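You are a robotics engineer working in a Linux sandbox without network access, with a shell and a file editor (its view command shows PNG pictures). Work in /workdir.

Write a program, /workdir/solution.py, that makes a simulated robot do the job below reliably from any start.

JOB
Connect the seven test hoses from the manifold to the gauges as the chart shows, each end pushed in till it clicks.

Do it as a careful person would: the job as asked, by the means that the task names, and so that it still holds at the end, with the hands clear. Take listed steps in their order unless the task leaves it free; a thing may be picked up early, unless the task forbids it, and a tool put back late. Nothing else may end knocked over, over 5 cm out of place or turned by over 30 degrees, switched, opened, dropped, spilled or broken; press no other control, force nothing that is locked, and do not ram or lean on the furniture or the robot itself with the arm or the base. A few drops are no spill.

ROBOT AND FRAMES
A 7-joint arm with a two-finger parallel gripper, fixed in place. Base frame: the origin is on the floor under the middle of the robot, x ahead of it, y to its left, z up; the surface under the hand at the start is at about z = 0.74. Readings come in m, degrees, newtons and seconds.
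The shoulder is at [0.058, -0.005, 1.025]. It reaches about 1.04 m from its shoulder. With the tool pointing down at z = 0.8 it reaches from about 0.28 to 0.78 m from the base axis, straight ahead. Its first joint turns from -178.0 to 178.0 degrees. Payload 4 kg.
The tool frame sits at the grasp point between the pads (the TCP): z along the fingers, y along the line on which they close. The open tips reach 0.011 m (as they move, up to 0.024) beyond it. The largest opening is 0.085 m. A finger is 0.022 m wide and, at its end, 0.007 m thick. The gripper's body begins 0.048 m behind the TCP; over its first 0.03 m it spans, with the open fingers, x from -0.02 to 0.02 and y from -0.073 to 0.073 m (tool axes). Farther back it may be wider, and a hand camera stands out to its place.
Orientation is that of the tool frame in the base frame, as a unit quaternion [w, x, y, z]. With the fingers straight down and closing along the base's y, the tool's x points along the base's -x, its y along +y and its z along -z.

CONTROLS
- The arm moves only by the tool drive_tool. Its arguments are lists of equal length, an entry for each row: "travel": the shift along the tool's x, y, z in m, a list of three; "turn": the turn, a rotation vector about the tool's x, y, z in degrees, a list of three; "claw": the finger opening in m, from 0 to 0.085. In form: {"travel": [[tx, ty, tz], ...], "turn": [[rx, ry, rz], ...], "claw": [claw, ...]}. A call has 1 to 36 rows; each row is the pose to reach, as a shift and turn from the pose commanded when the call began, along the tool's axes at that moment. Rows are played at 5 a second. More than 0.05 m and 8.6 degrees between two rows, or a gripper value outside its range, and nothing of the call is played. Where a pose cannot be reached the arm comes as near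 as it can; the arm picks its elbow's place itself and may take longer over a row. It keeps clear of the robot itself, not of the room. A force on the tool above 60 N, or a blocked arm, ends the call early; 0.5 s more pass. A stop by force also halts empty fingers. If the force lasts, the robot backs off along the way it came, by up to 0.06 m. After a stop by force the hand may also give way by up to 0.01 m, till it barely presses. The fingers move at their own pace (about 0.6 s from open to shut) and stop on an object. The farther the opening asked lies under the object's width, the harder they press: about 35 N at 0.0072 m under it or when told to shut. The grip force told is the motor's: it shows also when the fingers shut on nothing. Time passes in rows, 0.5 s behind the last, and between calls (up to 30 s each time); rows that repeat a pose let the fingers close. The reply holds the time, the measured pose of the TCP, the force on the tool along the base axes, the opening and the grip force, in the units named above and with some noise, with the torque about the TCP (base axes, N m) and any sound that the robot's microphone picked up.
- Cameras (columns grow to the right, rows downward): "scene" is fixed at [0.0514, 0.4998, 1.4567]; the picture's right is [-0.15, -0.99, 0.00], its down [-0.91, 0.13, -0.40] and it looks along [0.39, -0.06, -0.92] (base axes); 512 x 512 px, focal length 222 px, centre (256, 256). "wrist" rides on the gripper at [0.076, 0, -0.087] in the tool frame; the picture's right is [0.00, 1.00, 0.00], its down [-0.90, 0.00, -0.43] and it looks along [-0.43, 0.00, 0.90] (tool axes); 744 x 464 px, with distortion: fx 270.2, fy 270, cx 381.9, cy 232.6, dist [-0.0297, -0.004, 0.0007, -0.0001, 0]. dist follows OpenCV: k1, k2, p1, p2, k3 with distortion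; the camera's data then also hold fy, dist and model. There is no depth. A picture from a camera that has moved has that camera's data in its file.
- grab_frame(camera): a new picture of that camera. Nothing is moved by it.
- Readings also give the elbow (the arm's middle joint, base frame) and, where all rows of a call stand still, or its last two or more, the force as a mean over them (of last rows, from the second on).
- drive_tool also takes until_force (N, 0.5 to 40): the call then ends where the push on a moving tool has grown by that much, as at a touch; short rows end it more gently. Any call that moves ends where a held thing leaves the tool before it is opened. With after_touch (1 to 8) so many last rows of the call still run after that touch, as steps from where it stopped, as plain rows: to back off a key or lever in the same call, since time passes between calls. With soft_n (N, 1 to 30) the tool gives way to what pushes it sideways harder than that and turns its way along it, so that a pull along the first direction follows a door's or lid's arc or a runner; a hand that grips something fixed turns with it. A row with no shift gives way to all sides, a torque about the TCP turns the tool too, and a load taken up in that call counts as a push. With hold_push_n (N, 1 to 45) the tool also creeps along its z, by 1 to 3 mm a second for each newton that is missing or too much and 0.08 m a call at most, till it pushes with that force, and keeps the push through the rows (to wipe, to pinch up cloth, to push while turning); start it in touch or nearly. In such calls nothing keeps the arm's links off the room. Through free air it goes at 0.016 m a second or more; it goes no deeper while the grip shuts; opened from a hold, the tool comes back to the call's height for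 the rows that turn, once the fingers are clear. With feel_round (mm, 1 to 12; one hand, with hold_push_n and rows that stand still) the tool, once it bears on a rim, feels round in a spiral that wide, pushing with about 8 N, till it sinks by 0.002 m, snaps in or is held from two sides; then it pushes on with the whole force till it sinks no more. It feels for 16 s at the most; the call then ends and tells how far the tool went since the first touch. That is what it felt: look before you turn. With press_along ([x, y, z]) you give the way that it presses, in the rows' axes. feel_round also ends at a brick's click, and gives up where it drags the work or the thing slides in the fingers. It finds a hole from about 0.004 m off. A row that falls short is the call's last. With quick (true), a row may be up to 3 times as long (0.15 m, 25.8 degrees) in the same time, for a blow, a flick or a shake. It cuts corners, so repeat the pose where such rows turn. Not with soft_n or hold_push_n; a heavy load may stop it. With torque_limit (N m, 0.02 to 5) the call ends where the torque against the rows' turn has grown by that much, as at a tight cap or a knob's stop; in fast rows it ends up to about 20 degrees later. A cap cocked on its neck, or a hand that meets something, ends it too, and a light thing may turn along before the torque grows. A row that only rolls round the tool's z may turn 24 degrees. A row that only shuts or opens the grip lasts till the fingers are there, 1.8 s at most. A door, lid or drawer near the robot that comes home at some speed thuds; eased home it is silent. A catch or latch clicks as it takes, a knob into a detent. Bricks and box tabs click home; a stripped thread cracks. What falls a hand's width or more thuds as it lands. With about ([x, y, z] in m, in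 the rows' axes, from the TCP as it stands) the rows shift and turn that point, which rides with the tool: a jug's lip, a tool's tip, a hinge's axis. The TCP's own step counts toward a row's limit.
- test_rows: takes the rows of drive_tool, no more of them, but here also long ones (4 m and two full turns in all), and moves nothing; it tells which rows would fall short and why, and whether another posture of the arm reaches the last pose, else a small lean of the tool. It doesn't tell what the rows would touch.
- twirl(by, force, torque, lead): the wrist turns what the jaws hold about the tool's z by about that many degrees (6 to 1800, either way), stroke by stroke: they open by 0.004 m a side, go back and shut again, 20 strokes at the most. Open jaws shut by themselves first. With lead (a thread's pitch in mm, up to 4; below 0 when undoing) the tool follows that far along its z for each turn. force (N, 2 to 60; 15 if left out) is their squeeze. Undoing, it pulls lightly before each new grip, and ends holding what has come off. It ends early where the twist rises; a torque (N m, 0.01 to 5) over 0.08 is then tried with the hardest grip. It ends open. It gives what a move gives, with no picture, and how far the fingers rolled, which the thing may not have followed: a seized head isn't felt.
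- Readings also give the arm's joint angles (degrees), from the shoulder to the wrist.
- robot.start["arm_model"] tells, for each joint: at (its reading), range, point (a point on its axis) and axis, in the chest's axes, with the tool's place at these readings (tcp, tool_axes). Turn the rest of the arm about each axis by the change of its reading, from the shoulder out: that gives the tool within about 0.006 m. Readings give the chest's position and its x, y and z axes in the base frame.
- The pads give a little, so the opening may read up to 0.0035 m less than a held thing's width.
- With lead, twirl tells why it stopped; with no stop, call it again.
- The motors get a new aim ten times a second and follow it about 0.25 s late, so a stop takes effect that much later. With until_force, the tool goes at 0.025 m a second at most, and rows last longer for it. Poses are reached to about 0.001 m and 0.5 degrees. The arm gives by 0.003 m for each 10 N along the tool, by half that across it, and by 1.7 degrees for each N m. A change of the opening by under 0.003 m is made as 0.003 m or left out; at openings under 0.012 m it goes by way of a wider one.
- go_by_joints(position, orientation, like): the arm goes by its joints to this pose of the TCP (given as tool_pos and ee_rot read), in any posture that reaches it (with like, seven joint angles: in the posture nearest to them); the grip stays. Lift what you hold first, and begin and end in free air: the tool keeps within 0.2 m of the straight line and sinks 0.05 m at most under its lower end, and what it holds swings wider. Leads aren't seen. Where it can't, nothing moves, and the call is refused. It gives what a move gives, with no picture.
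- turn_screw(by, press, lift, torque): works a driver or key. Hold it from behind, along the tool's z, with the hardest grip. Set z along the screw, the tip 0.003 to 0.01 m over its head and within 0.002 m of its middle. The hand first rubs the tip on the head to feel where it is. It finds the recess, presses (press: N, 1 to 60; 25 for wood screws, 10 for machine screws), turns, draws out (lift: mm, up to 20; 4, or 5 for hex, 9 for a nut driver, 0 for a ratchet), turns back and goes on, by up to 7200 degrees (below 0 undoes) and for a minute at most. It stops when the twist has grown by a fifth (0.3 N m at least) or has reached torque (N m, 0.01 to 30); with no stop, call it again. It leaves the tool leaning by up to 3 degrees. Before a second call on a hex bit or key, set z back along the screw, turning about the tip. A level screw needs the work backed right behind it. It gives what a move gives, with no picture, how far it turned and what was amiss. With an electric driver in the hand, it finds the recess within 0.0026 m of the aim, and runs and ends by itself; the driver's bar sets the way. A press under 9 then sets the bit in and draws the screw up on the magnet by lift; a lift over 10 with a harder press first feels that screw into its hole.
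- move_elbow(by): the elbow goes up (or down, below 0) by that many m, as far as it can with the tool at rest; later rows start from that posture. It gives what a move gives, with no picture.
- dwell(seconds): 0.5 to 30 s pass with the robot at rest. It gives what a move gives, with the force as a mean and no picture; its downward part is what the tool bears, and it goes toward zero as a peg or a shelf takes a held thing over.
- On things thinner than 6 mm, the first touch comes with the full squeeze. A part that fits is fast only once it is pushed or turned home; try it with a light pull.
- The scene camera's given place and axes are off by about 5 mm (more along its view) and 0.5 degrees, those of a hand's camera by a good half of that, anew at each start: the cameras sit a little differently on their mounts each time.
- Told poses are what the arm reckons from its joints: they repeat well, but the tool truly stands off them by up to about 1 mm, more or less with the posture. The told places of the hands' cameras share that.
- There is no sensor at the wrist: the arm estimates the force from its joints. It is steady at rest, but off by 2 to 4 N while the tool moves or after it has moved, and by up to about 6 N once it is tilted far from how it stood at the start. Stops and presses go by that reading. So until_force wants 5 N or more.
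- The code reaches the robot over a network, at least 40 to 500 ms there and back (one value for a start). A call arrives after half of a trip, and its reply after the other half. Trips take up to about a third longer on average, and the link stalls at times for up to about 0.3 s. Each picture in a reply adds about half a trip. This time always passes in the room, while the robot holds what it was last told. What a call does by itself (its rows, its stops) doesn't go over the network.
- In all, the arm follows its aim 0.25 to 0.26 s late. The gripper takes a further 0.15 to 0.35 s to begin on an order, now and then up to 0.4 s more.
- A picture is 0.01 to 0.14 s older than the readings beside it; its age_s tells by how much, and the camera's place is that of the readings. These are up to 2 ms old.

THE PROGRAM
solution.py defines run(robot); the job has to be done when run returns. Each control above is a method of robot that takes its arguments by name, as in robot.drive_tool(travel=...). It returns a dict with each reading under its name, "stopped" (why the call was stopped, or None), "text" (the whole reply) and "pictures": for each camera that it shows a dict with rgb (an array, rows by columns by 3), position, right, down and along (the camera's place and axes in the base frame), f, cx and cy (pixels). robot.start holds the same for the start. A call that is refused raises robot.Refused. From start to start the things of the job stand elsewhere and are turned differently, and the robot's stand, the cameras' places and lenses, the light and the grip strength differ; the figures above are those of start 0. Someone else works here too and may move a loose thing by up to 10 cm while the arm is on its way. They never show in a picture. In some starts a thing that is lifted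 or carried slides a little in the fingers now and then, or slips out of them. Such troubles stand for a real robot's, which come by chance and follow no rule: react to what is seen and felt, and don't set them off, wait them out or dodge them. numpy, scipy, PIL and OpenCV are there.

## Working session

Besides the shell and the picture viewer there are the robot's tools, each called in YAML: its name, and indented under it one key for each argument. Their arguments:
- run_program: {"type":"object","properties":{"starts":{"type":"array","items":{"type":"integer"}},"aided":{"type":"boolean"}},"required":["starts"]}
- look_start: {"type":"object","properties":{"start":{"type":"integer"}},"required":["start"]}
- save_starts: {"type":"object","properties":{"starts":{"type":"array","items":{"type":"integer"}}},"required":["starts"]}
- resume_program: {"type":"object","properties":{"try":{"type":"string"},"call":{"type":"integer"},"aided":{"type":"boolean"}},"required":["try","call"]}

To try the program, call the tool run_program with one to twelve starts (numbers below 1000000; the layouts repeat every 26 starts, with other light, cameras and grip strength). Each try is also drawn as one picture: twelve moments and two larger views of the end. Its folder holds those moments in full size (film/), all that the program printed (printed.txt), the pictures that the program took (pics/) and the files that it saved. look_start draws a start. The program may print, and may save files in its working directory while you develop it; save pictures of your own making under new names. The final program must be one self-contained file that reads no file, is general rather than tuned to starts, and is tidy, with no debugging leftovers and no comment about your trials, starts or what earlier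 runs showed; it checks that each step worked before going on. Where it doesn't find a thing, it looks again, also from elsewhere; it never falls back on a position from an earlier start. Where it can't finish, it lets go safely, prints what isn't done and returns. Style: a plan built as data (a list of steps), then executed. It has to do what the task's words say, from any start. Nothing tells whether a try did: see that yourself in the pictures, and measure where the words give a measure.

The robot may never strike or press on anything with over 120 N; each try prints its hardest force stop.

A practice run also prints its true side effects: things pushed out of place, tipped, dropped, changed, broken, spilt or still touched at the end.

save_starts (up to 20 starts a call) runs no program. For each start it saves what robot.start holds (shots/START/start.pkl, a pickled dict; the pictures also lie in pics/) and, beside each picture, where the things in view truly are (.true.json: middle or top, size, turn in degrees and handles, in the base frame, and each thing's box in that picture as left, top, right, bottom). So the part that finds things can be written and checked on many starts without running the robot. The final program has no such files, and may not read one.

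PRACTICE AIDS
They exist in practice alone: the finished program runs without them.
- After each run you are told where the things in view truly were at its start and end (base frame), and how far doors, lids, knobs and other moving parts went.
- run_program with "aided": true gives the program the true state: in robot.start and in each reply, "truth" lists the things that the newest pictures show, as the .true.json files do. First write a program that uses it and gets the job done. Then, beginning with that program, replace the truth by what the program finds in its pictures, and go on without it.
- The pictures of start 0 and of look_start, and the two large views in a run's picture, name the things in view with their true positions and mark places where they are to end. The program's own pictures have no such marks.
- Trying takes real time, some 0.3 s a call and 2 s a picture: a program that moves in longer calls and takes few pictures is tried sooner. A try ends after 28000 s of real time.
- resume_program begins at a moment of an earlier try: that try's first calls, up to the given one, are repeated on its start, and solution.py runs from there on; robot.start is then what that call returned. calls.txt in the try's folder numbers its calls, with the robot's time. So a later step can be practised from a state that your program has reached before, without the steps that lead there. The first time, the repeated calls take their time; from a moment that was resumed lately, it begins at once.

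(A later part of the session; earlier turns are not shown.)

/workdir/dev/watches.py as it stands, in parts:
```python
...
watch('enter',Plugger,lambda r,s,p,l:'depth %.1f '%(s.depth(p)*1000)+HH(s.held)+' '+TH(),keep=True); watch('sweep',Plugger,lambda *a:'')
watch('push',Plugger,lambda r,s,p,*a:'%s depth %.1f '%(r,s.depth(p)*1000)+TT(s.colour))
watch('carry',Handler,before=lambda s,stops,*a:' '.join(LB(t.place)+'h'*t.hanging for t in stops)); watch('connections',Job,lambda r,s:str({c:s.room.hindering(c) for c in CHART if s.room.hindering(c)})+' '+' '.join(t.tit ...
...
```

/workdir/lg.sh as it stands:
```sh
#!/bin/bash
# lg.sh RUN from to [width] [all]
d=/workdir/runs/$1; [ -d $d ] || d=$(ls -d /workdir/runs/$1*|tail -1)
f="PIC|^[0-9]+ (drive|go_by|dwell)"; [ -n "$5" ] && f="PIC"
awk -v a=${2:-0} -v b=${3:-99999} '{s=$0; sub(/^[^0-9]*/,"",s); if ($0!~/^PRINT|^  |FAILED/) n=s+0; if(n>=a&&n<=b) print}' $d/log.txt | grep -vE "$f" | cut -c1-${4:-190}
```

```bash
cd /workdir && for s in 1 3 4 6 7 9 10 13 15 16 19 23; do echo "--- $s"; grep -E "^=====|^!|PRINT|SETBACK" runs/033_start$s/log.txt | cut -c1-200; done | head -220
```

```text
--- 1
===== 2 t=1 find the bench
===== 13 t=26 find the hoses
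===== 33 t=79 clear the way for the white hose
===== 33 t=79 plug in one end of the white hose
!70 drive 169.8 3 q [78, 53, 11, 77, 24, 74, 43] (36.9 1.5 92.9) F [1.74, 0.0, 13.13] o 0.0092 34.7  ['heard: snap'] 
===== 75 t=179 plug in both ends of the white hose
!129 drive 331.7 3 q [7, 54, -26, 84, -29, 42, -76] (140.4 126.6 92.2) F [-0.11, 1.44, 15.45] o 0.0088 34.7  ['heard: snap'] 
--- 3
===== 2 t=1 find the bench
===== 13 t=26 find the hoses
===== 33 t=75 clear the way for the white hose
===== 33 t=75 plug in one end of the white hose
!67 drive 158.6 4 q [79, 35, 7, 126, 77, 36, 29] (39.8 -5.0 92.3) F [0.98, -3.37, 13.25] o 0.0092 43.4  ['heard: snap'] 
===== 72 t=168 plug in both ends of the white hose
!124 drive 317.7 3 q [-3, 53, -32, 88, -22, 42, -75] (140.7 126.7 92.9) F [-1.84, -1.42, 15.66] o 0.0092 42.4  ['heard: snap'] 
--- 4
===== 2 t=1 find the bench
===== 13 t=28 find the hoses
===== 33 t=82 clear the way for the yellow hose
===== 33 t=82 plug in one end of the yellow hose
!103 drive 269.6 3 q [89, 52, 11, 80, 28, 69, 48] (-54.4 -1.8 90.8) F [0.4, -3.43, 17.85] o 0.0088 41.4  ['heard: snap'] 
===== 108 t=280 plug in both ends of the yellow hose
!142 drive 368.6 4 q [15, 52, -26, 90, -34, 34, -77] (49.7 126.7 91.0) F [-4.25, 1.7, 14.02] o 0.0092 41.6  ['heard: snap'] 
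--- 6
===== 2 t=1 find the bench
===== 13 t=24 find the hoses
===== 33 t=73 clear the way for the white hose
===== 33 t=73 plug in one end of the white hose
!71 drive 169.9 4 q [39, 43, 11, 105, -80, 43, -49] (50.7 -5.2 91.7) F [-4.0, 2.83, 14.37] o 0.0092 36.4  ['heard: snap'] 
===== 76 t=179 plug in both ends of the white hose
!116 drive 277.3 3 q [39, 65, 35, 60, -77, 77, -66] (141.8 126.0 89.7) F [-4.17, 2.52, 14.54] o 0.0092 36.9  ['heard: snap'] 
--- 7
===== 2 t=1 find the bench
===== 13 t=22 find the hoses
===== 33 t=70 clear the way for the white hose
===== 33 t=70 plug in one end of the white hose
!69 drive 155.3 3 q [84, 38, 18, 120, 70, 29, 39] (37.9 -6.0 89.7) F [3.24, 0.5, 12.77] o 0.0092 31.7  ['heard: snap'] 
===== 74 t=164 plug in both ends of the white hose
!117 drive 261.6 3 q [1, 57, -29, 78, -22, 47, -77] (142.1 125.5 89.6) F [-0.63, -1.44, 15.31] o 0.0092 31.7  ['heard: snap'] 
--- 9
===== 2 t=1 find the bench
===== 13 t=25 find the hoses
===== 33 t=78 clear the way for the white hose
===== 33 t=78 plug in one end of the white hose
!71 drive 163.6 3 q [62, 57, 11, 69, 29, 71, 56] (128.1 131.0 89.8) F [-2.59, -0.11, 16.13] o 0.0093 40.0  ['heard: snap'] 
===== 76 t=173 plug in both ends of the white hose
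< 174 seat SETBACK the plug did not click in port E
PRINT plug in both ends of the white hose: the plug did not click in port E
PRINT plug in both ends of the white hose: no plug of the white hose can be taken
!396 drive 939.0 4 q [83, 48, 23, 93, 19, 63, 48] (37.3 1.3 93.0) F [-1.63, 0.84, 12.61] o 0.0093 39.9  ['heard: snap'] 
--- 10
===== 2 t=1 find the bench
===== 13 t=26 find the hoses
===== 33 t=83 clear the way for the white hose
===== 33 t=83 plug in one end of the white hose
!72 drive 174.8 4 q [85, 39, 5, 114, 55, 46, 37] (37.4 -4.6 90.1) F [-1.18, -0.33, 17.23] o 0.0092 35.3  ['heard: snap'] 
===== 77 t=184 plug in both ends of the white hose
!131 drive 329.8 3 q [14, 47, -9, 94, -49, 46, -57] (140.2 127.0 92.0) F [-6.46, -0.1, 15.22] o 0.0092 35.3  ['heard: snap'] 
--- 13
===== 2 t=1 find the bench
===== 13 t=24 find the hoses
===== 33 t=76 clear the way for the black hose
===== 33 t=76 plug in one end of the black hose
!74 drive 177.0 3 q [24, 37, 26, 127, -85, 56, -23] (141.5 -8.2 91.5) F [1.65, 0.82, 12.6] o 0.0088 37.6  ['heard: snap'] 
===== 79 t=186 plug in both ends of the black hose
!114 drive 272.2 3 q [72, 55, 20, 76, 25, 63, 61] (85.0 130.0 92.7) F [-0.76, -2.17, 14.34] o 0.0092 38.1  ['heard: snap'] 
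--- 15
===== 2 t=1 find the bench
===== 13 t=25 find the hoses
===== 33 t=79 clear the way for the white hose
===== 33 t=79 plug in one end of the white hose
!69 drive 168.3 3 q [32, 44, 24, 107, 55, 24, 62] (40.2 -4.0 92.2) F [-3.7, -1.72, 15.14] o 0.0091 40.0  ['heard: snap'] 
===== 74 t=179 plug in both ends of the white hose
!110 drive 270.1 3 q [-38, 62, -25, 63, -23, 49, -88] (140.0 125.8 90.9) F [-2.96, 3.68, 15.66] o 0.0091 39.6  ['heard: snap'] 
--- 16
===== 2 t=1 find the bench
===== 13 t=23 find the hoses
===== 33 t=73 clear the way for the white hose
===== 33 t=73 plug in one end of the white hose
!69 drive 155.2 3 q [-6, 39, 15, 118, 67, 32, 40] (39.3 -4.8 89.6) F [0.29, 1.28, 12.32] o 0.0093 38.1  ['heard: snap'] 
===== 74 t=164 plug in both ends of the white hose
!126 drive 308.6 3 q [-86, 56, -29, 80, -24, 45, -77] (140.8 126.6 91.4) F [-2.74, 6.92, 11.07] o 0.0093 38.1  ['heard: snap'] 
--- 19
===== 2 t=1 find the bench
===== 13 t=28 find the hoses
===== 33 t=80 clear the way for the white hose
===== 33 t=80 plug in one end of the white hose
!90 drive 213.4 3 q [47, 42, 17, 110, -81, 49, -42] (48.8 -1.9 89.4) F [2.21, -2.35, 14.88] o 0.0092 35.8  ['heard: snap'] 
===== 95 t=224 plug in both ends of the white hose
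!131 drive 324.8 3 q [38, 54, 17, 78, -66, 60, -61] (141.8 126.4 92.8) F [1.62, -1.05, 16.32] o 0.0092 36.0  ['heard: snap'] 
--- 23
===== 2 t=1 find the bench
===== 13 t=29 find the hoses
===== 33 t=89 clear the way for the white hose
===== 33 t=89 plug in one end of the white hose
!71 drive 191.6 3 q [31, 58, 21, 68, -47, 88, -34] (51.4 1.1 91.6) F [-3.1, -3.27, 13.53] o 0.0093 34.6  ['heard: snap'] 
===== 76 t=202 plug in both ends of the white hose
!131 drive 360.4 4 q [22, 61, 16, 61, -58, 72, -63] (139.8 127.0 92.2) F [-1.97, -0.25, 14.68] o 0.0093 34.9  ['heard: snap'] 
```

```bash
cd /workdir && sed -i "s/watch('push',Plugger,lambda r,s,p,\*a:/watch('push',Plugger,lambda r,s,p,*a,**k:/" dev/watches.py && grep -c '\*\*k' dev/watches.py; ./lg.sh 033_start9 76 416 210 | head -120
```

```text
2
===== 76 t=173 plug in both ends of the white hose
< 80 free_ends 1.4s 0.70 sn0.49 (119.2 284.2 9.2) az116 el17 s0.39 || 1.14 sn0.48 (277.1 82.0 7.9) az-52 el-1 s0.76 || 0.00 sn0.47 
< 80 locate 4.1s white 2 pics r1.71 (277.1 82.0 7.9) az-52 el-1 s0.76 T(135.9 129.8 55.0) tilt 1 T(277.3 81.5 7.0) tilt 90
< 80 plug_grasp 0.1s cost 1.2 (277.1 82.0 7.5) az-52 el0 s0.76 tilt 45 roll 0 depth 0.0 claw 28 flip 1
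< 85 pick 0.4s o 0.0170 curl -0.9 [-6.   0.8 21.6] pitch 44.9 yaw -0.3 0.76 T(278.0 82.2 8.0) tilt 90 tool[-5.7 -0.1 21.2]
< 85 holds_well 0.1s True
< 85 lean_toward 0.1s E lean 170
> 85 carry (249 82 160) (192 0 260) (135 -20 295) (38 52 275) (-14 10 200)
< 94 fit_held 0.3s [-5.9 -0.3 22. ] pitch 45.8 yaw 0.5 0.74 from [-6.   0.8 21.6] pitch 44.9 yaw -0.3 0.76 T(44.5 0.6 80.0) tilt 2 tool[-6.2  0.3 21.1] M(44.7 -0.1 79.1)
< 94 port_shift 0.0s 0.0 0.4 n2
< 97 enter 0.3s depth 3.5 [-5.9  0.1 22. ] pitch 45.8 yaw 0.5 0.74 T(44.5 -0.8 64.0) tilt 1 tool[-5.8 -0.4 21.1]
< 102 push 0.0s False depth 6.9 T(45.2 -0.1 60.0) tilt 2
< 138 push 0.1s False depth 36.7 T(69.2 -4.4 54.0) tilt 72
< 174 push 0.2s False depth 36.8 T(56.5 -3.0 53.0) tilt 80
< 174 seat SETBACK the plug did not click in port E
PRINT plug in both ends of the white hose: the plug did not click in port E
< 175 resting_place 0.7s (313.0 38.9 7.5) az-27 el0 s1.00
> 175 carry (45 -0 200) (77 45 275) (135 -20 295) (206 0 260) (277 39 160)
< 186 recover 0.9s 
< 190 free_ends 1.5s 0.80 sn0.64 (313.3 84.5 5.9) az-16 el4 s0.37 || 0.00 sn0.50  || 0.80 sn0.45 (81.2 99.5 22.4) az167 el-35 s0.50
< 194 free_ends 2.7s 0.77 sn0.64 (308.4 111.0 9.1) az39 el22 s0.34 || 0.94 sn0.58 (278.1 104.7 23.1) az-44 el-50 s0.51 || 0.00 sn0.50 
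< 198 free_ends 3.5s 0.83 sn0.69 (313.3 85.1 5.5) az-14 el7 s0.36 || 0.00 sn0.50  || 0.00 sn0.50 
< 202 free_ends 3.9s 0.80 sn0.61 (307.7 109.8 7.0) az34 el12 s0.39 || 0.63 sn0.33 (297.3 120.1 9.6) az-86 el-14 s0.45 || 0.84 sn0.61 (298.1 141.7 7.3) az94 el-2 s0.42
< 202 locate 13.6s white 6 pics r1.23  T(135.2 129.1 56.0) tilt 0 T(296.4 128.8 10.0) tilt 104
< 202 plug_grasp 0.0s none
< 202 hose_grasp 2.2s cost 0.3 (254.8 111.4 134.2) az40 el-1 s0.00 tilt 0 roll 0 depth 14.0 claw 45 flip 1 along 0.156
< 207 pick 0.1s o 0.0031 curl -1.0 [-6.4  0.4  5.6] pitch 90.1 yaw -0.3 0.00 
< 207 holds_well 0.0s False
< 207 combing_line 0.2s (194.8 124.7 25.9)(389.0 107.3 25.9)
> 207 carry (255 111 200) (188 125 200)
< 219 free_ends 1.7s 0.76 sn0.61 (321.7 133.7 23.9) az131 el-62 s0.36 || 0.79 sn0.46 (103.0 99.9 12.0) az5 el-18 s0.50 || 0.00 sn0.38 
< 223 free_ends 2.8s 0.75 sn0.70 (330.6 137.2 32.0) az86 el-48 s0.31 || 0.00 sn0.46  || 0.00 sn0.55 
< 227 free_ends 3.6s 0.86 sn0.72 (302.7 101.4 6.5) az-119 el1 s0.40 || 0.00 sn0.44  || 0.00 sn0.46 
< 231 free_ends 3.5s 0.84 sn0.69 (318.2 95.6 9.4) az-98 el31 s0.41 || 0.00 sn0.52  || 0.00 sn0.53 
< 231 locate 19.4s white 6 pics r1.37  T(136.6 129.1 55.0) tilt 3 T(320.4 97.7 10.0) tilt 103
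< 231 plug_grasp 0.0s none
< 231 hose_grasp 2.3s cost 0.2 (296.9 91.7 77.0) az23 el-4 s0.00 tilt 0 roll 0 depth 14.0 claw 45 flip 1 along 0.21000000000000002
< 236 pick 0.1s o 0.0031 curl -1.0 [-5.7  0.2  5.1] pitch 90.3 yaw -0.1 0.00 
< 236 holds_well 0.0s False
< 236 combing_line 0.3s (241.2 101.3 25.9)(381.2 63.6 25.9)
> 236 carry (297 92 200) (236 103 200)
< 248 free_ends 1.8s 0.79 sn0.64 (337.2 37.7 26.2) az52 el-61 s0.38 || 0.00 sn0.37  || 0.80 sn0.48 (-197.4 121.0 16.4) az156 el-29 s0.49
< 252 free_ends 3.0s 0.88 sn0.73 (302.6 18.2 6.7) az-153 el9 s0.41 || 0.00 sn0.42  || 0.00 sn0.25 
< 256 free_ends 3.6s 0.86 sn0.73 (304.1 16.1 10.4) az-149 el18 s0.39 || 0.00 sn0.42  || 0.00 sn0.25 
< 260 free_ends 2.8s 0.00 sn0.70  || 0.78 sn0.38 (110.8 -30.4 14.6) az179 el-24 s0.52 || 0.00 sn0.53 
< 260 locate 13.0s white 6 pics r1.40  T(136.6 129.1 56.0) tilt 2 T(311.1 10.7 10.0) tilt 104
< 260 plug_grasp 0.0s none
< 260 hose_grasp 2.8s cost 0.4 (220.2 71.0 65.7) az-15 el1 s0.00 tilt 0 roll 0 depth 14.0 claw 45 flip 1 along 0.138
< 265 pick 0.1s o 0.0031 curl 0.2 [-6.7 -0.6  5.1] pitch 89.7 yaw -0.2 0.00 
< 265 holds_well 0.0s False
< 265 combing_line 0.3s (192.9 114.4 25.9)(381.2 63.6 25.9)
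> 265 carry (220 71 200) (187 117 200)
< 277 free_ends 1.5s 0.71 sn0.64 (257.3 26.4 9.2) az-162 el2 s0.28 || 0.00 sn0.42  || 0.85 sn0.53 (286.2 -10.8 17.7) az-38 el-30 s0.50
< 281 free_ends 3.0s 0.91 sn0.72 (251.7 19.0 13.4) az-144 el13 s0.43 || 0.00 sn0.46  || 0.00 sn0.48 
< 285 free_ends 3.5s 0.91 sn0.75 (247.7 16.3 5.9) az-143 el5 s0.40 || 0.00 sn0.46  || 0.00 sn0.45 
< 289 free_ends 3.0s 1.06 sn0.74 (256.9 10.5 8.6) az-124 el10 s0.57 || 0.00 sn0.53  || 0.00 sn0.52 
< 289 locate 12.9s white 6 pics r2.04 (256.9 10.5 8.6) az-124 el10 s0.57 T(136.6 129.1 56.0) tilt 2 T(256.6 11.5 9.0) tilt 101
< 289 plug_grasp 0.1s cost 3.8 (256.9 10.5 8.6) az-124 el10 s0.57 tilt 20 roll 0 depth 0.0 claw 23 flip 1
< 294 pick 0.6s o 0.0152 curl 1.0 [-6.  -0.1 21.1] pitch 69.9 yaw -0.2 0.59 T(261.6 17.9 9.0) tilt 89 tool[-13.1   0.   15.8]
< 294 holds_well 0.0s False
< 295 resting_place 0.8s (302.5 20.8 7.5) az-58 el0 s1.00
> 295 carry (232 11 160) (184 0 260) (202 0 260) (269 21 160)
PRINT plug in both ends of the white hose: no plug of the white hose can be taken
< 306 recover 0.0s 
< 310 free_ends 1.9s 1.10 sn0.67 (283.6 51.2 12.7) az144 el14 s0.66 || 0.00 sn0.55  || 0.00 sn0.55 
< 310 locate 4.9s white 2 pics r2.00 (283.6 51.2 12.7) az144 el14 s0.66 T(136.6 129.1 56.0) tilt 2 T(285.0 49.7 9.0) tilt 90
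< 310 plug_grasp 0.1s cost 0.3 (283.6 51.2 12.7) az144 el14 s0.66 tilt 45 roll 0 depth 0.0 claw 23 flip 1
< 310 hose_grasp 2.4s cost 0.0 (265.6 72.9 58.8) az14 el-9 s0.00 tilt 0 roll 0 depth 14.0 claw 45 flip 1 along 0.192
< 315 pick 0.0s o 0.0031 curl -0.8 [-6.3  0.2  4.9] pitch 89.8 yaw -0.1 0.00 
< 315 holds_well 0.0s False
< 315 combing_line 0.2s (212.2 109.2 25.9)(381.2 63.6 25.9)
> 315 carry (266 73 200) (206 111 200)
< 327 free_ends 1.6s 0.87 sn0.62 (266.7 92.6 28.2) az140 el40 s0.46 || 0.00 sn0.44  || 0.75 sn0.46 (285.8 92.6 8.0) az-45 el-6 s0.47
< 331 free_ends 2.8s 1.11 sn0.73 (269.8 100.4 12.0) az125 el8 s0.64 || 1.11 sn0.71 (270.2 100.2 10.8) az124 el3 s0.64 || 0.00 sn0.46 
< 331 locate 9.8s white 4 pics r2.09 (269.8 100.4 12.0) az125 el8 s0.64 T(136.6 129.1 56.0) tilt 3 T(270.2 99.9 9.0) tilt 90
< 331 plug_grasp 0.2s cost 0.0 (269.8 100.4 12.0) az125 el8 s0.64 tilt 56 roll 0 depth 0.0 claw 28 flip 1
< 336 pick 0.6s o 0.0152 curl -1.0 [-4.9 -0.8 20.7] pitch 33.6 yaw -0.1 0.62 T(271.6 99.9 9.0) tilt 90 tool[-8.5  0.3 21.3]
< 336 holds_well 0.1s True
< 336 lean_toward 0.1s E lean 170
> 336 carry (243 100 160) (189 0 260) (135 -20 295) (38 52 275) (-14 10 200)
< 345 fit_held 0.3s [-6.7 -0.2 18.1] pitch 29.4 yaw 0.0 0.52 from [-4.9 -0.8 20.7] pitch 33.6 yaw -0.1 0.62 T(48.7 0.6 79.0) tilt 6 tool[-8.6 -0.3 21.8] M(45.2 1.4 81.0)
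< 345 port_shift 0.0s -0.3 0.5 n3
< 369 fit_held 0.3s [-7.3 -0.3 18.6] pitch 30.4 yaw 0.0 0.55 from [-4.9 -0.8 20.7] pitch 33.6 yaw -0.1 0.62 T(49.4 -0.1 80.0) tilt 1 tool[-9.2  0.  22. ] M(46.0 0.2 81.8)
< 369 port_shift 0.0s -0.3 0.7 n4
< 373 enter 0.8s depth 4.3 [-7.1  0.4 18.5] pitch 30.4 yaw 0.0 0.55 T(46.6 -0.1 61.0) tilt 3 tool[-8.5  0.3 21.2]
< 389 push 0.1s False depth 5.8 T(46.6 -0.1 61.0) tilt 3
!396 drive 939.0 4 q [83, 48, 23, 93, 19, 63, 48] (37.3 1.3 93.0) F [-1.63, 0.84, 12.61] o 0.0093 39.9  ['heard: snap'] 
< 397 push 0.0s True depth 11.7 T(45.2 -0.1 55.0) tilt 1
> 401 press_again INLET T(135.9 129.8 56.0) tilt 1
< 401 lean_toward 0.1s INLET lean 10
```

```bash
cd /workdir && export OMP_NUM_THREADS=1 OPENBLAS_NUM_THREADS=1; cat dev/t_land.py; python3 dev/t_land.py 033; ./lg.sh 033_start1 33 140 200 all
```

```text
exec(open('/workdir/dev/common.py').read())
rows=[]
for pre in sys.argv[1:]:
  for d in sorted(glob.glob(f'/workdir/runs/{pre}*')):
    R=Run(d.split('/')[-1]); L=R.log; b=un_bench(R.of('state')[-1]['state']['bench'])
    for i,e in enumerate(L):
        if e['kind']=='first_port':
            s=[x for x in L[:i] if x['kind']=='state'][-1]['state']; port,lean,land=e['result']; c=s['colour']
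            nxt=[x for x in L[i+1:] if x['kind'] in('first_port','leave','recover')][:1]
            if not nxt or nxt[0]['kind']!='leave': continue
            lv=nxt[0]['call']; loc=[x for x in L[i+1:] if x['kind']=='locate' and x['call']>lv][:1]
            if not loc: continue
            def free(lo,hi):
                T=[(m['call'],b.local(np.array(p)),t) for m in L if m['kind']=='move' and lo<=m['call']<=hi for n,p,t in m['truth'] if n==c+' hose plug' and np.linalg.norm((p-b.ports[port])[:2])>0.015]
                T+=[(m['call'],b.local(np.array(t['centre'])),t.get('tilt')) for m in L if m['kind']=='pic' and lo<=m['call']<=hi for t in m['truth'] or [] if t['name']==c+' hose plug' and np.linalg.norm((t['centre']-b.ports[port])[:2])>0.015]
                return sorted(T,key=lambda t:t[0])
            T=free(lv,loc[0]['call']); g=[x for x in L[i+1:] if x['kind']=='plug_grasp' and x['call']>lv][0]['result']
            fh=[x for x in L[i+1:] if x['kind']=='fit_held'][0]['call']; T0=free(fh,fh+2)
            pos=T[-1][1] if T else (b.local(g[1][0]) if g[1] else None)
            way=g[1][1]@b.axes if g[1] and pos is not None and np.linalg.norm(b.local(g[1][0])-pos)<0.01 else None
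            rows.append(dict(run=d.split('/')[-1],call=e['call'],c=c,port=port,lean=lean@b.axes,curl=s['curl'],land=land,pos=pos,pos0=T0[0][1] if T0 else None,way=way,cost=g[0],tilt=np.degrees(g[2][0]) if g[1] else None,root=b.local(b.ports[port]),pitch=np.degrees(np.arctan2(s['held'][1][0],s['held'][1][2]))))
pickle.dump(rows,open('/tmp/land.pkl','wb'))
az=lambda v:np.degrees(np.arctan2(v[1],v[0]))
for r in sorted(rows,key=lambda r:(az(r['land']-r['root'])//25,r['curl']*np.cross(r['lean'],UP)@np.cross(UP,r['land']-r['root']))):
    w=unit((r['land']-r['root'])*[1,1,0]); u=r['curl']*np.cross(r['lean'],UP); p=r['pos']
    print('%-4s%5d %-3s %s lean%5.0f U%5.0f|%.1f| way%5.0f'%(r['run'][9:],r['call'],r['c'][:3],PORTS[r['port']][:1],az(r['lean']),az(u),abs(r['curl']),az(w)),'-> ' + ('?' if p is None else 'az%5.0f r%4.0f (%4.0f %4.0f %3.0f)'%(az(p-r['root']),np.linalg.norm((p-r['root'])[:2])*1000,*p*1000)), 'pl%5.0f'%az(r['way']) if r['way'] is not None else '   ?   ','c%.1f t%s'%(r['cost'],r['tilt'] and int(r['tilt'])), '' if r['pos0'] is None else 'pre(%.0f %.0f %.0f)'%tuple(r['pos0']*1000))
13     42 bla G lean  -50 U -140|1.0| way -160 -> az -140 r 173 (   2 -111  14) pl  -99 c0.5 t45 
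6      42 whi E lean  -40 U -130|1.0| way -160 -> az -141 r 185 ( -98 -118   7) pl -165 c1.0 t56 pre(-99 -116 10)
19     42 whi E lean  -30 U -120|1.0| way -160 -> az -147 r 161 ( -89  -88   7) pl -178 c1.2 t45 pre(-90 -89 9)
23     42 whi E lean   10 U  -80|1.0| way -160 -> az -155 r 101 ( -47  -43   8) pl  163 cinf t56 pre(-47 -41 8)
9      42 whi I lean  170 U   80|1.0| way  -25 -> az  -19 r 150 ( 277   81   7) pl  -52 c1.2 t45 pre(277 81 7)
4      62 yel C lean -170 U  -80|1.0| way  -20 -> az  -30 r 197 ( 126  -98  11) pl  -62 c0.4 t56 pre(126 -98 11)
16     42 whi E lean -140 U  -50|1.0| way  -10 -> az    7 r 154 ( 198   19   7) pl  -24 c6.7 t0.0 pre(198 19 7)
3      42 whi E lean -140 U  -50|1.0| way  -15 -> az    3 r 157 ( 202    7  11) pl  -38 c5.1 t45 pre(202 7 11)
7      42 whi E lean -140 U  -50|1.0| way  -15 -> az   -2 r 150 ( 195   -4  10) pl  -45 c2.1 t56 pre(200 0 11)
1      42 whi E lean  170 U   80|1.0| way   -5 -> az    5 r 160 ( 205   13   7) pl  -31 c2.1 t20 
15     42 whi E lean -140 U  -50|1.0| way    0 -> az   15 r 169 ( 209   43   7) pl  -14 c0.9 t35 pre(209 43 7)
10     42 whi E lean -150 U  120|1.0| way   15 -> az   25 r 107 ( 142   45   8) pl   -9 cinf t56 pre(140 39 9)
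< 33 survey 31.7s 
     red r2.99 (160.2 -83.8 7.0) az154 el-1 s0.79 | (142.1 -120.2 7.1) az155 el2 s0.80
     blue r3.03 (-192.9 -27.1 6.3) az16 el2 s0.76 | (-182.0 -65.6 7.4) az17 el1 s0.71
     green r3.22 (-256.1 131.3 6.4) az29 el0 s0.83 | (-275.2 166.2 6.1) az29 el0 s0.82
     white r2.80 (248.4 -128.0 8.5) az172 el1 s0.66 | (253.7 -88.7 6.8) az172 el-2 s0.74
     orange r3.12 (-286.0 -10.0 6.7) az9 el0 s0.78 | (-292.6 29.3 6.6) az8 el-2 s0.77
     yellow r3.09 (274.8 170.9 6.6) az167 el-1 s0.81 | (283.5 210.3 5.9) az167 el1 s0.84
     black r2.46 (254.9 114.0 6.3) az176 el2 s0.68 | (253.3 74.1 7.6) az175 el1 s0.58
< 33 connections 0.0s {'red': ['white']} white black yellow orange red green blue
===== 33 t=79 clear the way for the white hose
===== 33 t=79 plug in one end of the white hose
34 go_by 98.7 0 q [3, 20, -2, 125, -4, 31, 108] (303.4 -206.9 111.2) F [2.5, -0.1, -0.8] o 0.0304 0.1   
36 go_by 101.6 0 q [11, 38, 0, 87, -1, 61, 96] (356.8 -82.5 119.2) F [0.9, -0.3, 0.3] o 0.0304 0.2   
< 37 locate 2.2s white 2 pics r2.70 (248.7 -128.1 7.6) az172 el1 s0.71 | (254.1 -88.6 7.3) az173 el1 s0.81 T(247.7 -128.2 7.0) tilt 90 T(253.4 -88.6 7.0) tilt 90
< 37 plug_grasp 0.2s cost 0.0 (248.7 -128.1 7.5) az172 el0 s0.71 tilt 56 roll 0 depth 0.0 claw 28 flip 1
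38 go_by 108.1 0 q [-8, 55, 0, 91, -35, 80, 157] (262.7 -130.2 84.1) F [0.8, 0.6, 1.3] o 0.0304 0.1   
40 drive 110.2 2 q [-9, 60, -1, 90, -35, 78, 158] (263.0 -129.5 48.8) F [0.1, 1.1, 1.3] o 0.0273 0.0   
41 drive 112.3 7 q [-8, 63, 0, 89, -36, 77, 160] (262.4 -129.6 23.7) F [1.6, 1.2, 1.2] o 0.0273 0.0   
42 drive 113.8 2 q [-8, 63, 0, 89, -36, 77, 160] (262.4 -129.6 23.7) F [1.69, 1.1, 1.28] o 0.0172 34.8   
< 42 pick 0.3s o 0.0172 curl 1.0 [-5.9 -0.4 20.4] pitch 33.7 yaw -0.0 0.71 T(248.4 -127.5 7.0) tilt 90 tool[-6.1  0.2 21. ]
< 42 holds_well 0.2s True
< 42 first_port 1.0s E lean 170 land (259 -19 42)
> 42 carry (249 -60 168) (279 -80 -30)h (279 -80 35)h (259 -19 25)h (259 -19 -20)h (95 -1 200)
43 drive 119.1 16 q [16, 43, 8, 74, -24, 90, 117] (256.7 -49.1 188.0) F [2.5, -0.2, -0.6] o 0.0172 34.4   
44 drive 122.4 13 q [28, 32, 10, 70, -11, 106, 106] (205.9 -102.5 301.6) F [1.4, 0.2, 0.0] o 0.0172 34.9   
45 drive 126.3 16 q [44, 20, 8, 78, 13, 100, 109] (216.8 -128.3 350.0) F [0.9, -0.8, -1.4] o 0.0172 34.4   
46 drive 129.3 12 q [55, 24, 8, 77, 21, 91, 85] (190.4 -55.1 330.1) F [1.5, -1.2, -2.0] o 0.0172 35.0   
47 drive 132.4 12 q [60, 30, 11, 80, 23, 88, 77] (187.7 -51.7 282.9) F [2.1, -2.6, -1.8] o 0.0172 34.7   
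48 drive 135.9 14 q [69, 40, 9, 74, 21, 84, 59] (79.9 3.6 213.9) F [0.4, -0.1, -2.3] o 0.0172 34.8   
49 drive 139.8 16 q [79, 52, 9, 69, 18, 81, 46] (-29.7 14.4 123.0) F [2.1, -0.2, -1.5] o 0.0172 34.4   
50 drive 140.9 2 q [79, 54, 9, 70, 18, 78, 45] (-30.3 14.4 93.4) F [1.9, -0.3, -2.3] o 0.0172 34.5   
51 drive 142.8 6 q [75, 50, 9, 79, 21, 70, 46] (28.9 3.9 93.8) F [1.22, 0.3, -2.07] o 0.0172 34.8   
< 52 fit_held 0.2s [-5.7  0.5 20.5] pitch 35.1 yaw -1.0 0.79 from [-5.9 -0.4 20.4] pitch 33.7 yaw -0.0 0.71 T(45.6 0.7 79.0) tilt 1 tool[-6.2  0.2 21.3] M(44.8 1.1 79.4)
< 52 port_shift 0.0s 0.0 -0.3 n2
53 drive 144.4 2 q [76, 51, 11, 79, 21, 71, 43] (28.9 3.4 87.3) F [1.4, -1.1, -1.2] o 0.0172 34.5   
54 drive 145.7 3 q [76, 51, 11, 79, 21, 71, 43] (28.9 3.3 87.5) F [1.4, -1.1, -1.2] o 0.0172 34.6   
55 drive 148.1 11 q [76, 52, 10, 79, 21, 70, 43] (28.5 3.3 80.0) F [0.2, 0.3, -0.1] o 0.0172 35.0 stopped in row 9: the force on the tool changed by as much as was asked; the commanded pose now lies o
56 drive 149.3 3 q [76, 52, 10, 79, 21, 70, 43] (29.9 3.5 82.7) F [1.3, 0.4, -2.3] o 0.0172 35.2   
57 drive 151.4 7 q [76, 52, 10, 79, 21, 70, 43] (29.4 3.1 78.8) F [1.2, -0.7, -0.5] o 0.0172 35.1 stopped in row 7: the force on the tool changed by as much as was asked; the commanded pose now lies o
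58 drive 153.5 7 q [76, 52, 10, 79, 21, 70, 42] (29.3 3.0 75.4) F [-0.6, -0.6, 5.3] o 0.0172 34.8   
< 58 enter 0.3s depth 5.0 [-4.7  0.2 19.8] pitch 35.1 yaw -1.0 0.79 T(46.3 0.0 61.0) tilt 3 tool[-5.7  0.2 21.7]
59 drive 154.8 3 q [76, 52, 10, 79, 21, 69, 43] (29.4 3.0 75.5) F [0.04, 0.51, -0.39] o 0.0172 33.9   
60 drive 156.3 4 q [76, 52, 10, 79, 21, 69, 42] (29.4 2.8 75.4) F [-0.83, 1.05, 5.82] o 0.0172 34.6   
61 drive 157.6 3 q [76, 52, 10, 79, 21, 69, 42] (29.4 2.8 74.9) F [-1.25, 0.59, 8.85] o 0.0172 34.9   
62 drive 158.4 1 q [76, 52, 10, 79, 21, 69, 42] (29.5 2.9 75.0) F [-0.5, 1.1, -0.6] o 0.0172 34.7   
< 62 push 0.0s False depth 5.5 T(46.3 0.0 61.0) tilt 4
63 drive 159.9 2 q [76, 52, 10, 79, 21, 69, 42] (30.6 3.3 75.1) F [0.5, 0.22, -1.29] o 0.0216 0.0   
64 drive 161.2 3 q [77, 52, 11, 77, 24, 75, 44] (38.4 1.6 99.7) F [1.5, 0.9, -1.8] o 0.0216 0.1   
65 drive 162.7 2 q [77, 52, 11, 77, 24, 75, 44] (38.4 1.6 99.6) F [1.62, 1.03, -1.83] o 0.0092 35.4   
66 drive 164.0 3 q [77, 52, 11, 77, 24, 75, 44] (38.4 1.6 99.6) F [1.76, 1.11, -1.82] o 0.0092 35.1   
67 drive 165.4 4 q [77, 53, 11, 77, 24, 75, 44] (38.1 1.6 99.5) F [1.36, -0.39, 5.73] o 0.0092 34.2   
68 drive 167.0 4 q [78, 53, 11, 77, 24, 75, 44] (37.9 1.6 98.3) F [2.05, -0.26, 11.95] o 0.0092 34.6   
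69 drive 168.5 4 q [78, 53, 11, 77, 24, 75, 43] (37.9 1.8 97.6) F [1.71, -0.94, 15.81] o 0.0092 35.3   
!70 drive 169.8 3 q [78, 53, 11, 77, 24, 74, 43] (36.9 1.5 92.9) F [1.74, 0.0, 13.13] o 0.0092 34.7  ['heard: snap'] 
71 drive 170.6 1 q [77, 53, 11, 78, 24, 74, 43] (37.2 1.6 93.0) F [2.0, 1.9, -0.1] o 0.0092 34.8   
< 71 push 0.0s True depth 11.8 T(44.9 0.0 55.0) tilt 2
72 drive 172.1 2 q [77, 53, 11, 77, 24, 75, 44] (38.4 2.1 92.8) F [1.15, 0.99, -0.13] o 0.0225 0.1   
73 drive 173.6 4 q [82, 58, 9, 60, 21, 89, 44] (-51.2 17.2 122.6) F [2.1, 0.1, -2.5] o 0.0225 0.0   
74 drive 177.9 9 q [82, 52, 11, 55, 21, 99, 49] (-51.2 16.9 213.2) F [1.5, -0.3, -2.1] o 0.0225 0.1   
75 drive 179.2 1 q [82, 52, 11, 55, 21, 99, 49] (-51.0 16.6 212.0) F [1.3, -0.31, -1.14] o 0.0304 0.1   
===== 75 t=179 plug in both ends of the white hose
76 go_by 184.0 0 q [5, 14, -1, 134, -55, 31, 85] (197.2 -138.0 152.4) F [0.0, 0.1, -0.6] o 0.0304 0.2   
78 go_by 188.7 0 q [28, 36, 2, 77, -7, 77, 15] (218.1 -14.6 188.7) F [0.1, 0.8, -0.9] o 0.0304 0.0   
< 79 free_ends 1.4s 0.00 sn0.47  || 1.09 sn0.53 (205.5 12.4 7.6) az-31 el1 s0.69 || 0.00 sn0.42 
< 79 locate 2.0s white 2 pics r1.75 (205.5 12.4 7.6) az-31 el1 s0.69 T(44.9 0.0 55.0) tilt 2 T(204.7 12.6 7.0) tilt 90
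< 79 plug_grasp 0.1s cost 2.1 (205.5 12.4 7.5) az-31 el0 s0.69 tilt 20 roll 0 depth 0.0 claw 28 flip 1
80 go_by 199.0 0 q [45, 45, 3, 83, 17, 62, -128] (204.3 13.5 89.2) F [0.5, -0.4, -1.1] o 0.0304 0.1   
82 drive 201.2 2 q [45, 48, 2, 84, 18, 58, -130] (203.0 13.4 54.6) F [1.1, 0.3, -0.3] o 0.0275 0.1   
83 drive 203.3 7 q [45, 51, 2, 85, 18, 55, -131] (203.3 13.4 29.3) F [1.4, 1.0, 0.1] o 0.0275 0.0   
84 drive 204.8 2 q [45, 51, 2, 85, 18, 55, -131] (203.2 13.4 29.2) F [1.36, 1.0, 0.11] o 0.0172 35.1   
< 84 pick 0.4s o 0.0172 curl -0.8 [-5.   0.  21.4] pitch 70.0 yaw -0.1 0.68 T(204.7 12.6 8.0) tilt 90 tool[-5.7 -0.1 20.5]
< 84 holds_well 0.0s False
85 drive 207.1 8 q [45, 47, 2, 84, 18, 59, -130] (203.2 13.4 64.3) F [1.7, 0.0, -2.0] o 0.0172 35.0   
< 85 resting_place 0.6s (284.7 12.3 7.5) az3 el0 s1.00
> 85 carry (173 12 160) (109 0 260) (141 0 260) (237 12 160)
86 drive 213.5 4 q [47, 35, -2, 84, 21, 68, -118] (170.3 13.3 181.9) F [2.3, -0.7, -1.0] o 0.0172 35.2   
87 drive 219.1 4 q [52, 25, -6, 81, 23, 77, -107] (106.2 0.0 282.2) F [1.0, 0.1, -1.1] o 0.0172 34.4   
88 drive 221.1 4 q [49, 24, -6, 82, 23, 75, -103] (138.7 0.3 282.7) F [0.2, 0.8, -1.5] o 0.0172 34.5   
89 drive 227.3 6 q [39, 31, -3, 91, 25, 57, -98] (233.9 12.5 182.1) F [0.4, 1.1, -0.6] o 0.0172 34.4   
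90 drive 233.3 4 q [36, 43, 0, 96, 30, 39, -102] (281.2 12.8 58.9) F [0.8, 0.4, -1.2] o 0.0172 34.4   
91 drive 235.4 7 q [37, 46, 2, 97, 31, 35, -104] (281.3 13.0 29.1) F [1.8, 0.6, -1.2] o 0.0172 35.3   
92 drive 236.9 2 q [37, 46, 2, 97, 31, 35, -104] (281.4 12.7 29.2) F [1.78, 0.53, -1.44] o 0.0235 0.0   
93 drive 238.0 2 q [35, 40, -1, 95, 30, 43, -100] (281.1 12.4 89.6) F [0.7, 0.0, -1.5] o 0.0235 0.1   
94 go_by 248.2 0 q [2, 18, -3, 127, -47, 31, 83] (245.4 -113.6 150.6) F [1.5, -0.9, -0.5] o 0.0235 0.1   
96 go_by 252.4 0 q [25, 40, 0, 72, -5, 77, 24] (242.1 14.6 182.9) F [0.0, 0.2, 0.7] o 0.0235 0.1   
< 97 free_ends 1.4s 0.00 sn0.52  || 1.11 sn0.55 (242.8 24.9 9.7) az-18 el-8 s0.69 || 0.84 sn0.44 (124.0 88.5 18.0) az150 el-28 s0.50
< 97 locate 1.9s white 2 pics r1.80 (242.8 24.9 9.7) az-18 el-8 s0.69 T(44.9 0.0 55.0) tilt 1 T(241.5 25.3 10.0) tilt 80
< 97 plug_grasp 0.1s cost 0.3 (242.8 24.9 9.7) az-18 el-8 s0.69 tilt 45 roll 0 depth 0.0 claw 28 flip 1
98 go_by 263.3 0 q [50, 51, 2, 80, 35, 68, -131] (235.1 27.3 90.0) F [1.8, -1.0, -2.3] o 0.0235 0.1   
100 drive 265.5 2 q [50, 54, 2, 80, 34, 64, -133] (235.2 28.0 53.7) F [1.2, 1.9, -1.0] o 0.0275 0.0   
101 drive 267.6 7 q [50, 57, 3, 80, 35, 62, -134] (235.2 28.5 28.7) F [1.0, -0.6, -0.3] o 0.0275 0.1   
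102 drive 269.1 2 q [50, 57, 3, 80, 34, 62, -134] (235.2 28.5 28.7) F [1.54, 0.01, -0.54] o 0.0172 35.1   
< 102 pick 0.4s o 0.0172 curl 0.2 [-5.5  1.3 20.8] pitch 44.9 yaw -0.2 0.66 T(242.2 26.0 10.0) tilt 80 tool[-5.   0.2 19.5]
< 102 holds_well 0.1s True
< 102 lean_toward 0.1s INLET lean -30
> 102 carry (203 25 160) (124 0 260) (45 -20 295) (137 65 275) (187 100 200)
103 drive 276.3 8 q [29, 43, -11, 67, 10, 81, -109] (207.7 31.2 181.4) F [1.5, 0.1, -1.3] o 0.0172 34.2   
104 drive 282.1 4 q [28, 28, -15, 74, 1, 80, -120] (131.1 7.8 279.9) F [0.0, 0.5, -0.9] o 0.0172 34.9   
105 drive 286.3 8 q [20, 29, -17, 77, -21, 85, -126] (59.5 -19.4 310.9) F [1.1, 0.3, -0.9] o 0.0172 34.8   
106 drive 291.2 12 q [21, 15, -19, 96, -1, 47, -93] (142.2 27.1 293.4) F [1.3, 0.8, -1.1] o 0.0172 34.3   
107 drive 296.5 4 q [-2, 35, -33, 91, -18, 42, -57] (198.8 81.3 215.3) F [0.8, 0.0, -1.7] o 0.0172 35.4   
108 drive 301.1 8 q [-3, 53, -28, 84, -29, 50, -70] (203.8 92.8 120.0) F [0.8, 1.0, 0.1] o 0.0172 34.5   
109 drive 302.2 2 q [-3, 56, -28, 84, -29, 47, -67] (204.0 93.2 89.2) F [1.2, 0.4, 0.2] o 0.0172 34.6   
110 drive 304.1 6 q [2, 57, -30, 84, -30, 42, -72] (151.5 123.0 89.5) F [0.4, 0.06, 0.8] o 0.0172 35.2   
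< 111 fit_held 0.3s [-5.4  0.2 20.9] pitch 46.1 yaw 0.1 0.70 from [-5.5  1.3 20.8] pitch 44.9 yaw -0.2 0.66 T(136.2 132.1 79.0) tilt 0 tool[-5.9 -0.2 20.3] M(135.9 131.9 78.2)
< 111 port_shift 0.0s 0.3 -0.6 n3
112 drive 305.8 2 q [1, 58, -31, 84, -30, 42, -70] (151.6 121.1 86.1) F [1.4, 0.4, -0.8] o 0.0172 35.1   
113 drive 307.0 3 q [1, 58, -31, 84, -30, 42, -70] (151.4 120.9 86.9) F [1.2, 1.6, -1.3] o 0.0172 34.7   
114 drive 310.1 13 q [1, 59, -31, 84, -30, 41, -69] (150.8 120.6 75.3) F [0.8, 0.7, 1.5] o 0.0172 35.1 stopped in row 12: the force on the tool changed by as much as was asked; the commanded pose now 
115 drive 312.1 7 q [1, 59, -31, 84, -30, 41, -68] (151.0 120.5 73.2) F [0.0, -1.6, 7.5] o 0.0172 34.9   
< 115 enter 0.3s depth 4.3 [-5.6 -0.4 21.1] pitch 46.1 yaw 0.1 0.70 T(135.5 130.0 63.0) tilt 3 tool[-5.1 -0.5 20.2]
116 drive 313.4 3 q [1, 59, -31, 84, -30, 41, -69] (151.0 120.6 73.9) F [1.2, 0.47, 3.11] o 0.0172 35.0   
117 drive 314.9 4 q [1, 59, -31, 84, -30, 41, -68] (151.0 120.6 73.3) F [0.32, -0.53, 7.67] o 0.0172 34.6   
118 drive 316.4 4 q [1, 60, -31, 84, -30, 41, -68] (151.0 120.3 70.8) F [-0.12, 1.33, 6.41] o 0.0172 34.5   
119 drive 317.9 4 q [0, 60, -31, 84, -30, 41, -68] (151.2 120.3 69.8) F [-0.94, -0.1, 11.66] o 0.0172 35.1   
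120 drive 318.8 1 q [1, 59, -31, 84, -30, 41, -68] (151.0 120.5 70.0) F [0.9, 1.4, 1.1] o 0.0172 34.9   
< 120 push 0.0s False depth 7.6 T(135.5 130.0 60.0) tilt 3
121 drive 320.3 2 q [1, 59, -31, 84, -30, 41, -68] (151.0 120.5 70.0) F [0.9, 0.81, 0.24] o 0.0216 0.1   
122 drive 321.7 4 q [7, 53, -25, 83, -28, 43, -77] (141.6 127.1 98.1) F [3.0, 1.7, -0.5] o 0.0216 0.1   
123 drive 323.2 2 q [7, 53, -25, 83, -28, 43, -77] (141.1 127.0 98.2) F [2.34, 2.04, -0.34] o 0.0092 34.8   
124 drive 324.5 3 q [7, 53, -25, 83, -28, 43, -77] (141.1 127.0 98.2) F [2.08, 2.03, -0.32] o 0.0092 34.9   
125 drive 326.0 4 q [7, 53, -26, 83, -28, 43, -77] (141.2 126.8 98.1) F [1.75, 1.4, 4.29] o 0.0092 35.3   
126 drive 327.5 4 q [7, 53, -26, 83, -28, 43, -77] (141.3 126.8 98.0) F [0.73, -0.42, 10.06] o 0.0092 34.9   
127 drive 328.9 4 q [7, 53, -26, 83, -28, 43, -76] (141.1 127.0 97.0) F [-0.09, -1.27, 15.4] o 0.0092 35.0   
128 drive 330.4 4 q [7, 53, -26, 84, -29, 42, -76] (140.9 126.7 96.2) F [-0.83, -0.41, 18.22] o 0.0092 35.4   
!129 drive 331.7 3 q [7, 54, -26, 84, -29, 42, -76] (140.4 126.6 92.2) F [-0.11, 1.44, 15.45] o 0.0088 34.7  ['heard: snap'] 
130 drive 332.8 2 q [7, 54, -25, 83, -28, 42, -76] (140.3 127.2 92.3) F [-1.0, 1.4, 1.5] o 0.0088 34.8   
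< 130 push 0.0s True depth 12.4 T(135.5 130.0 55.0) tilt 2
131 drive 334.3 2 q [7, 54, -25, 83, -28, 42, -76] (141.6 126.6 92.3) F [0.33, 0.74, 0.86] o 0.0221 0.1   
132 drive 335.9 4 q [-1, 50, -25, 84, -27, 51, -72] (219.7 81.5 122.6) F [1.9, 0.7, 0.4] o 0.0221 0.0   
133 drive 340.2 9 q [-1, 43, -25, 79, -26, 61, -79] (219.7 81.5 212.6) F [1.6, -0.2, 0.5] o 0.0221 0.1   
134 drive 341.5 1 q [-1, 43, -25, 79, -26, 61, -79] (219.7 81.5 212.4) F [1.69, -0.13, 0.5] o 0.03 0.1   
> 134 press_again E T(44.9 0.0 55.0) tilt 0
< 134 lean_toward 0.1s E lean -170
135 go_by 344.3 0 q [12, 33, 0, 50, -40, 95, -92] (219.7 81.7 432.4) F [1.2, -1.1, -0.1] o 0.03 0.0   
136 go_by 352.1 0 q [78, 41, -10, 77, 39, 87, 46] (-51.3 -17.1 216.7) F [1.9, -0.3, -2.0] o 0.03 0.1   
137 drive 353.4 3 q [79, 48, -9, 82, 41, 78, 38] (-51.1 -17.0 126.6) F [1.4, -0.3, -3.2] o 0.0221 0.0   
138 drive 357.9 10 q [71, 47, -6, 92, 45, 66, 39] (37.8 -0.8 96.6) F [1.0, 0.4, -1.9] o 0.0221 0.1   
139 drive 358.8 1 q [71, 47, -6, 92, 45, 66, 39] (37.5 -1.1 96.4) F [1.0, 0.41, -1.94] o 0.0221 0.1   
140 drive 360.3 2 q [71, 47, -6, 92, 45, 66, 39] (37.6 -1.2 96.4) F [0.92, 0.28, -1.9] o 0.0092 34.6   
```

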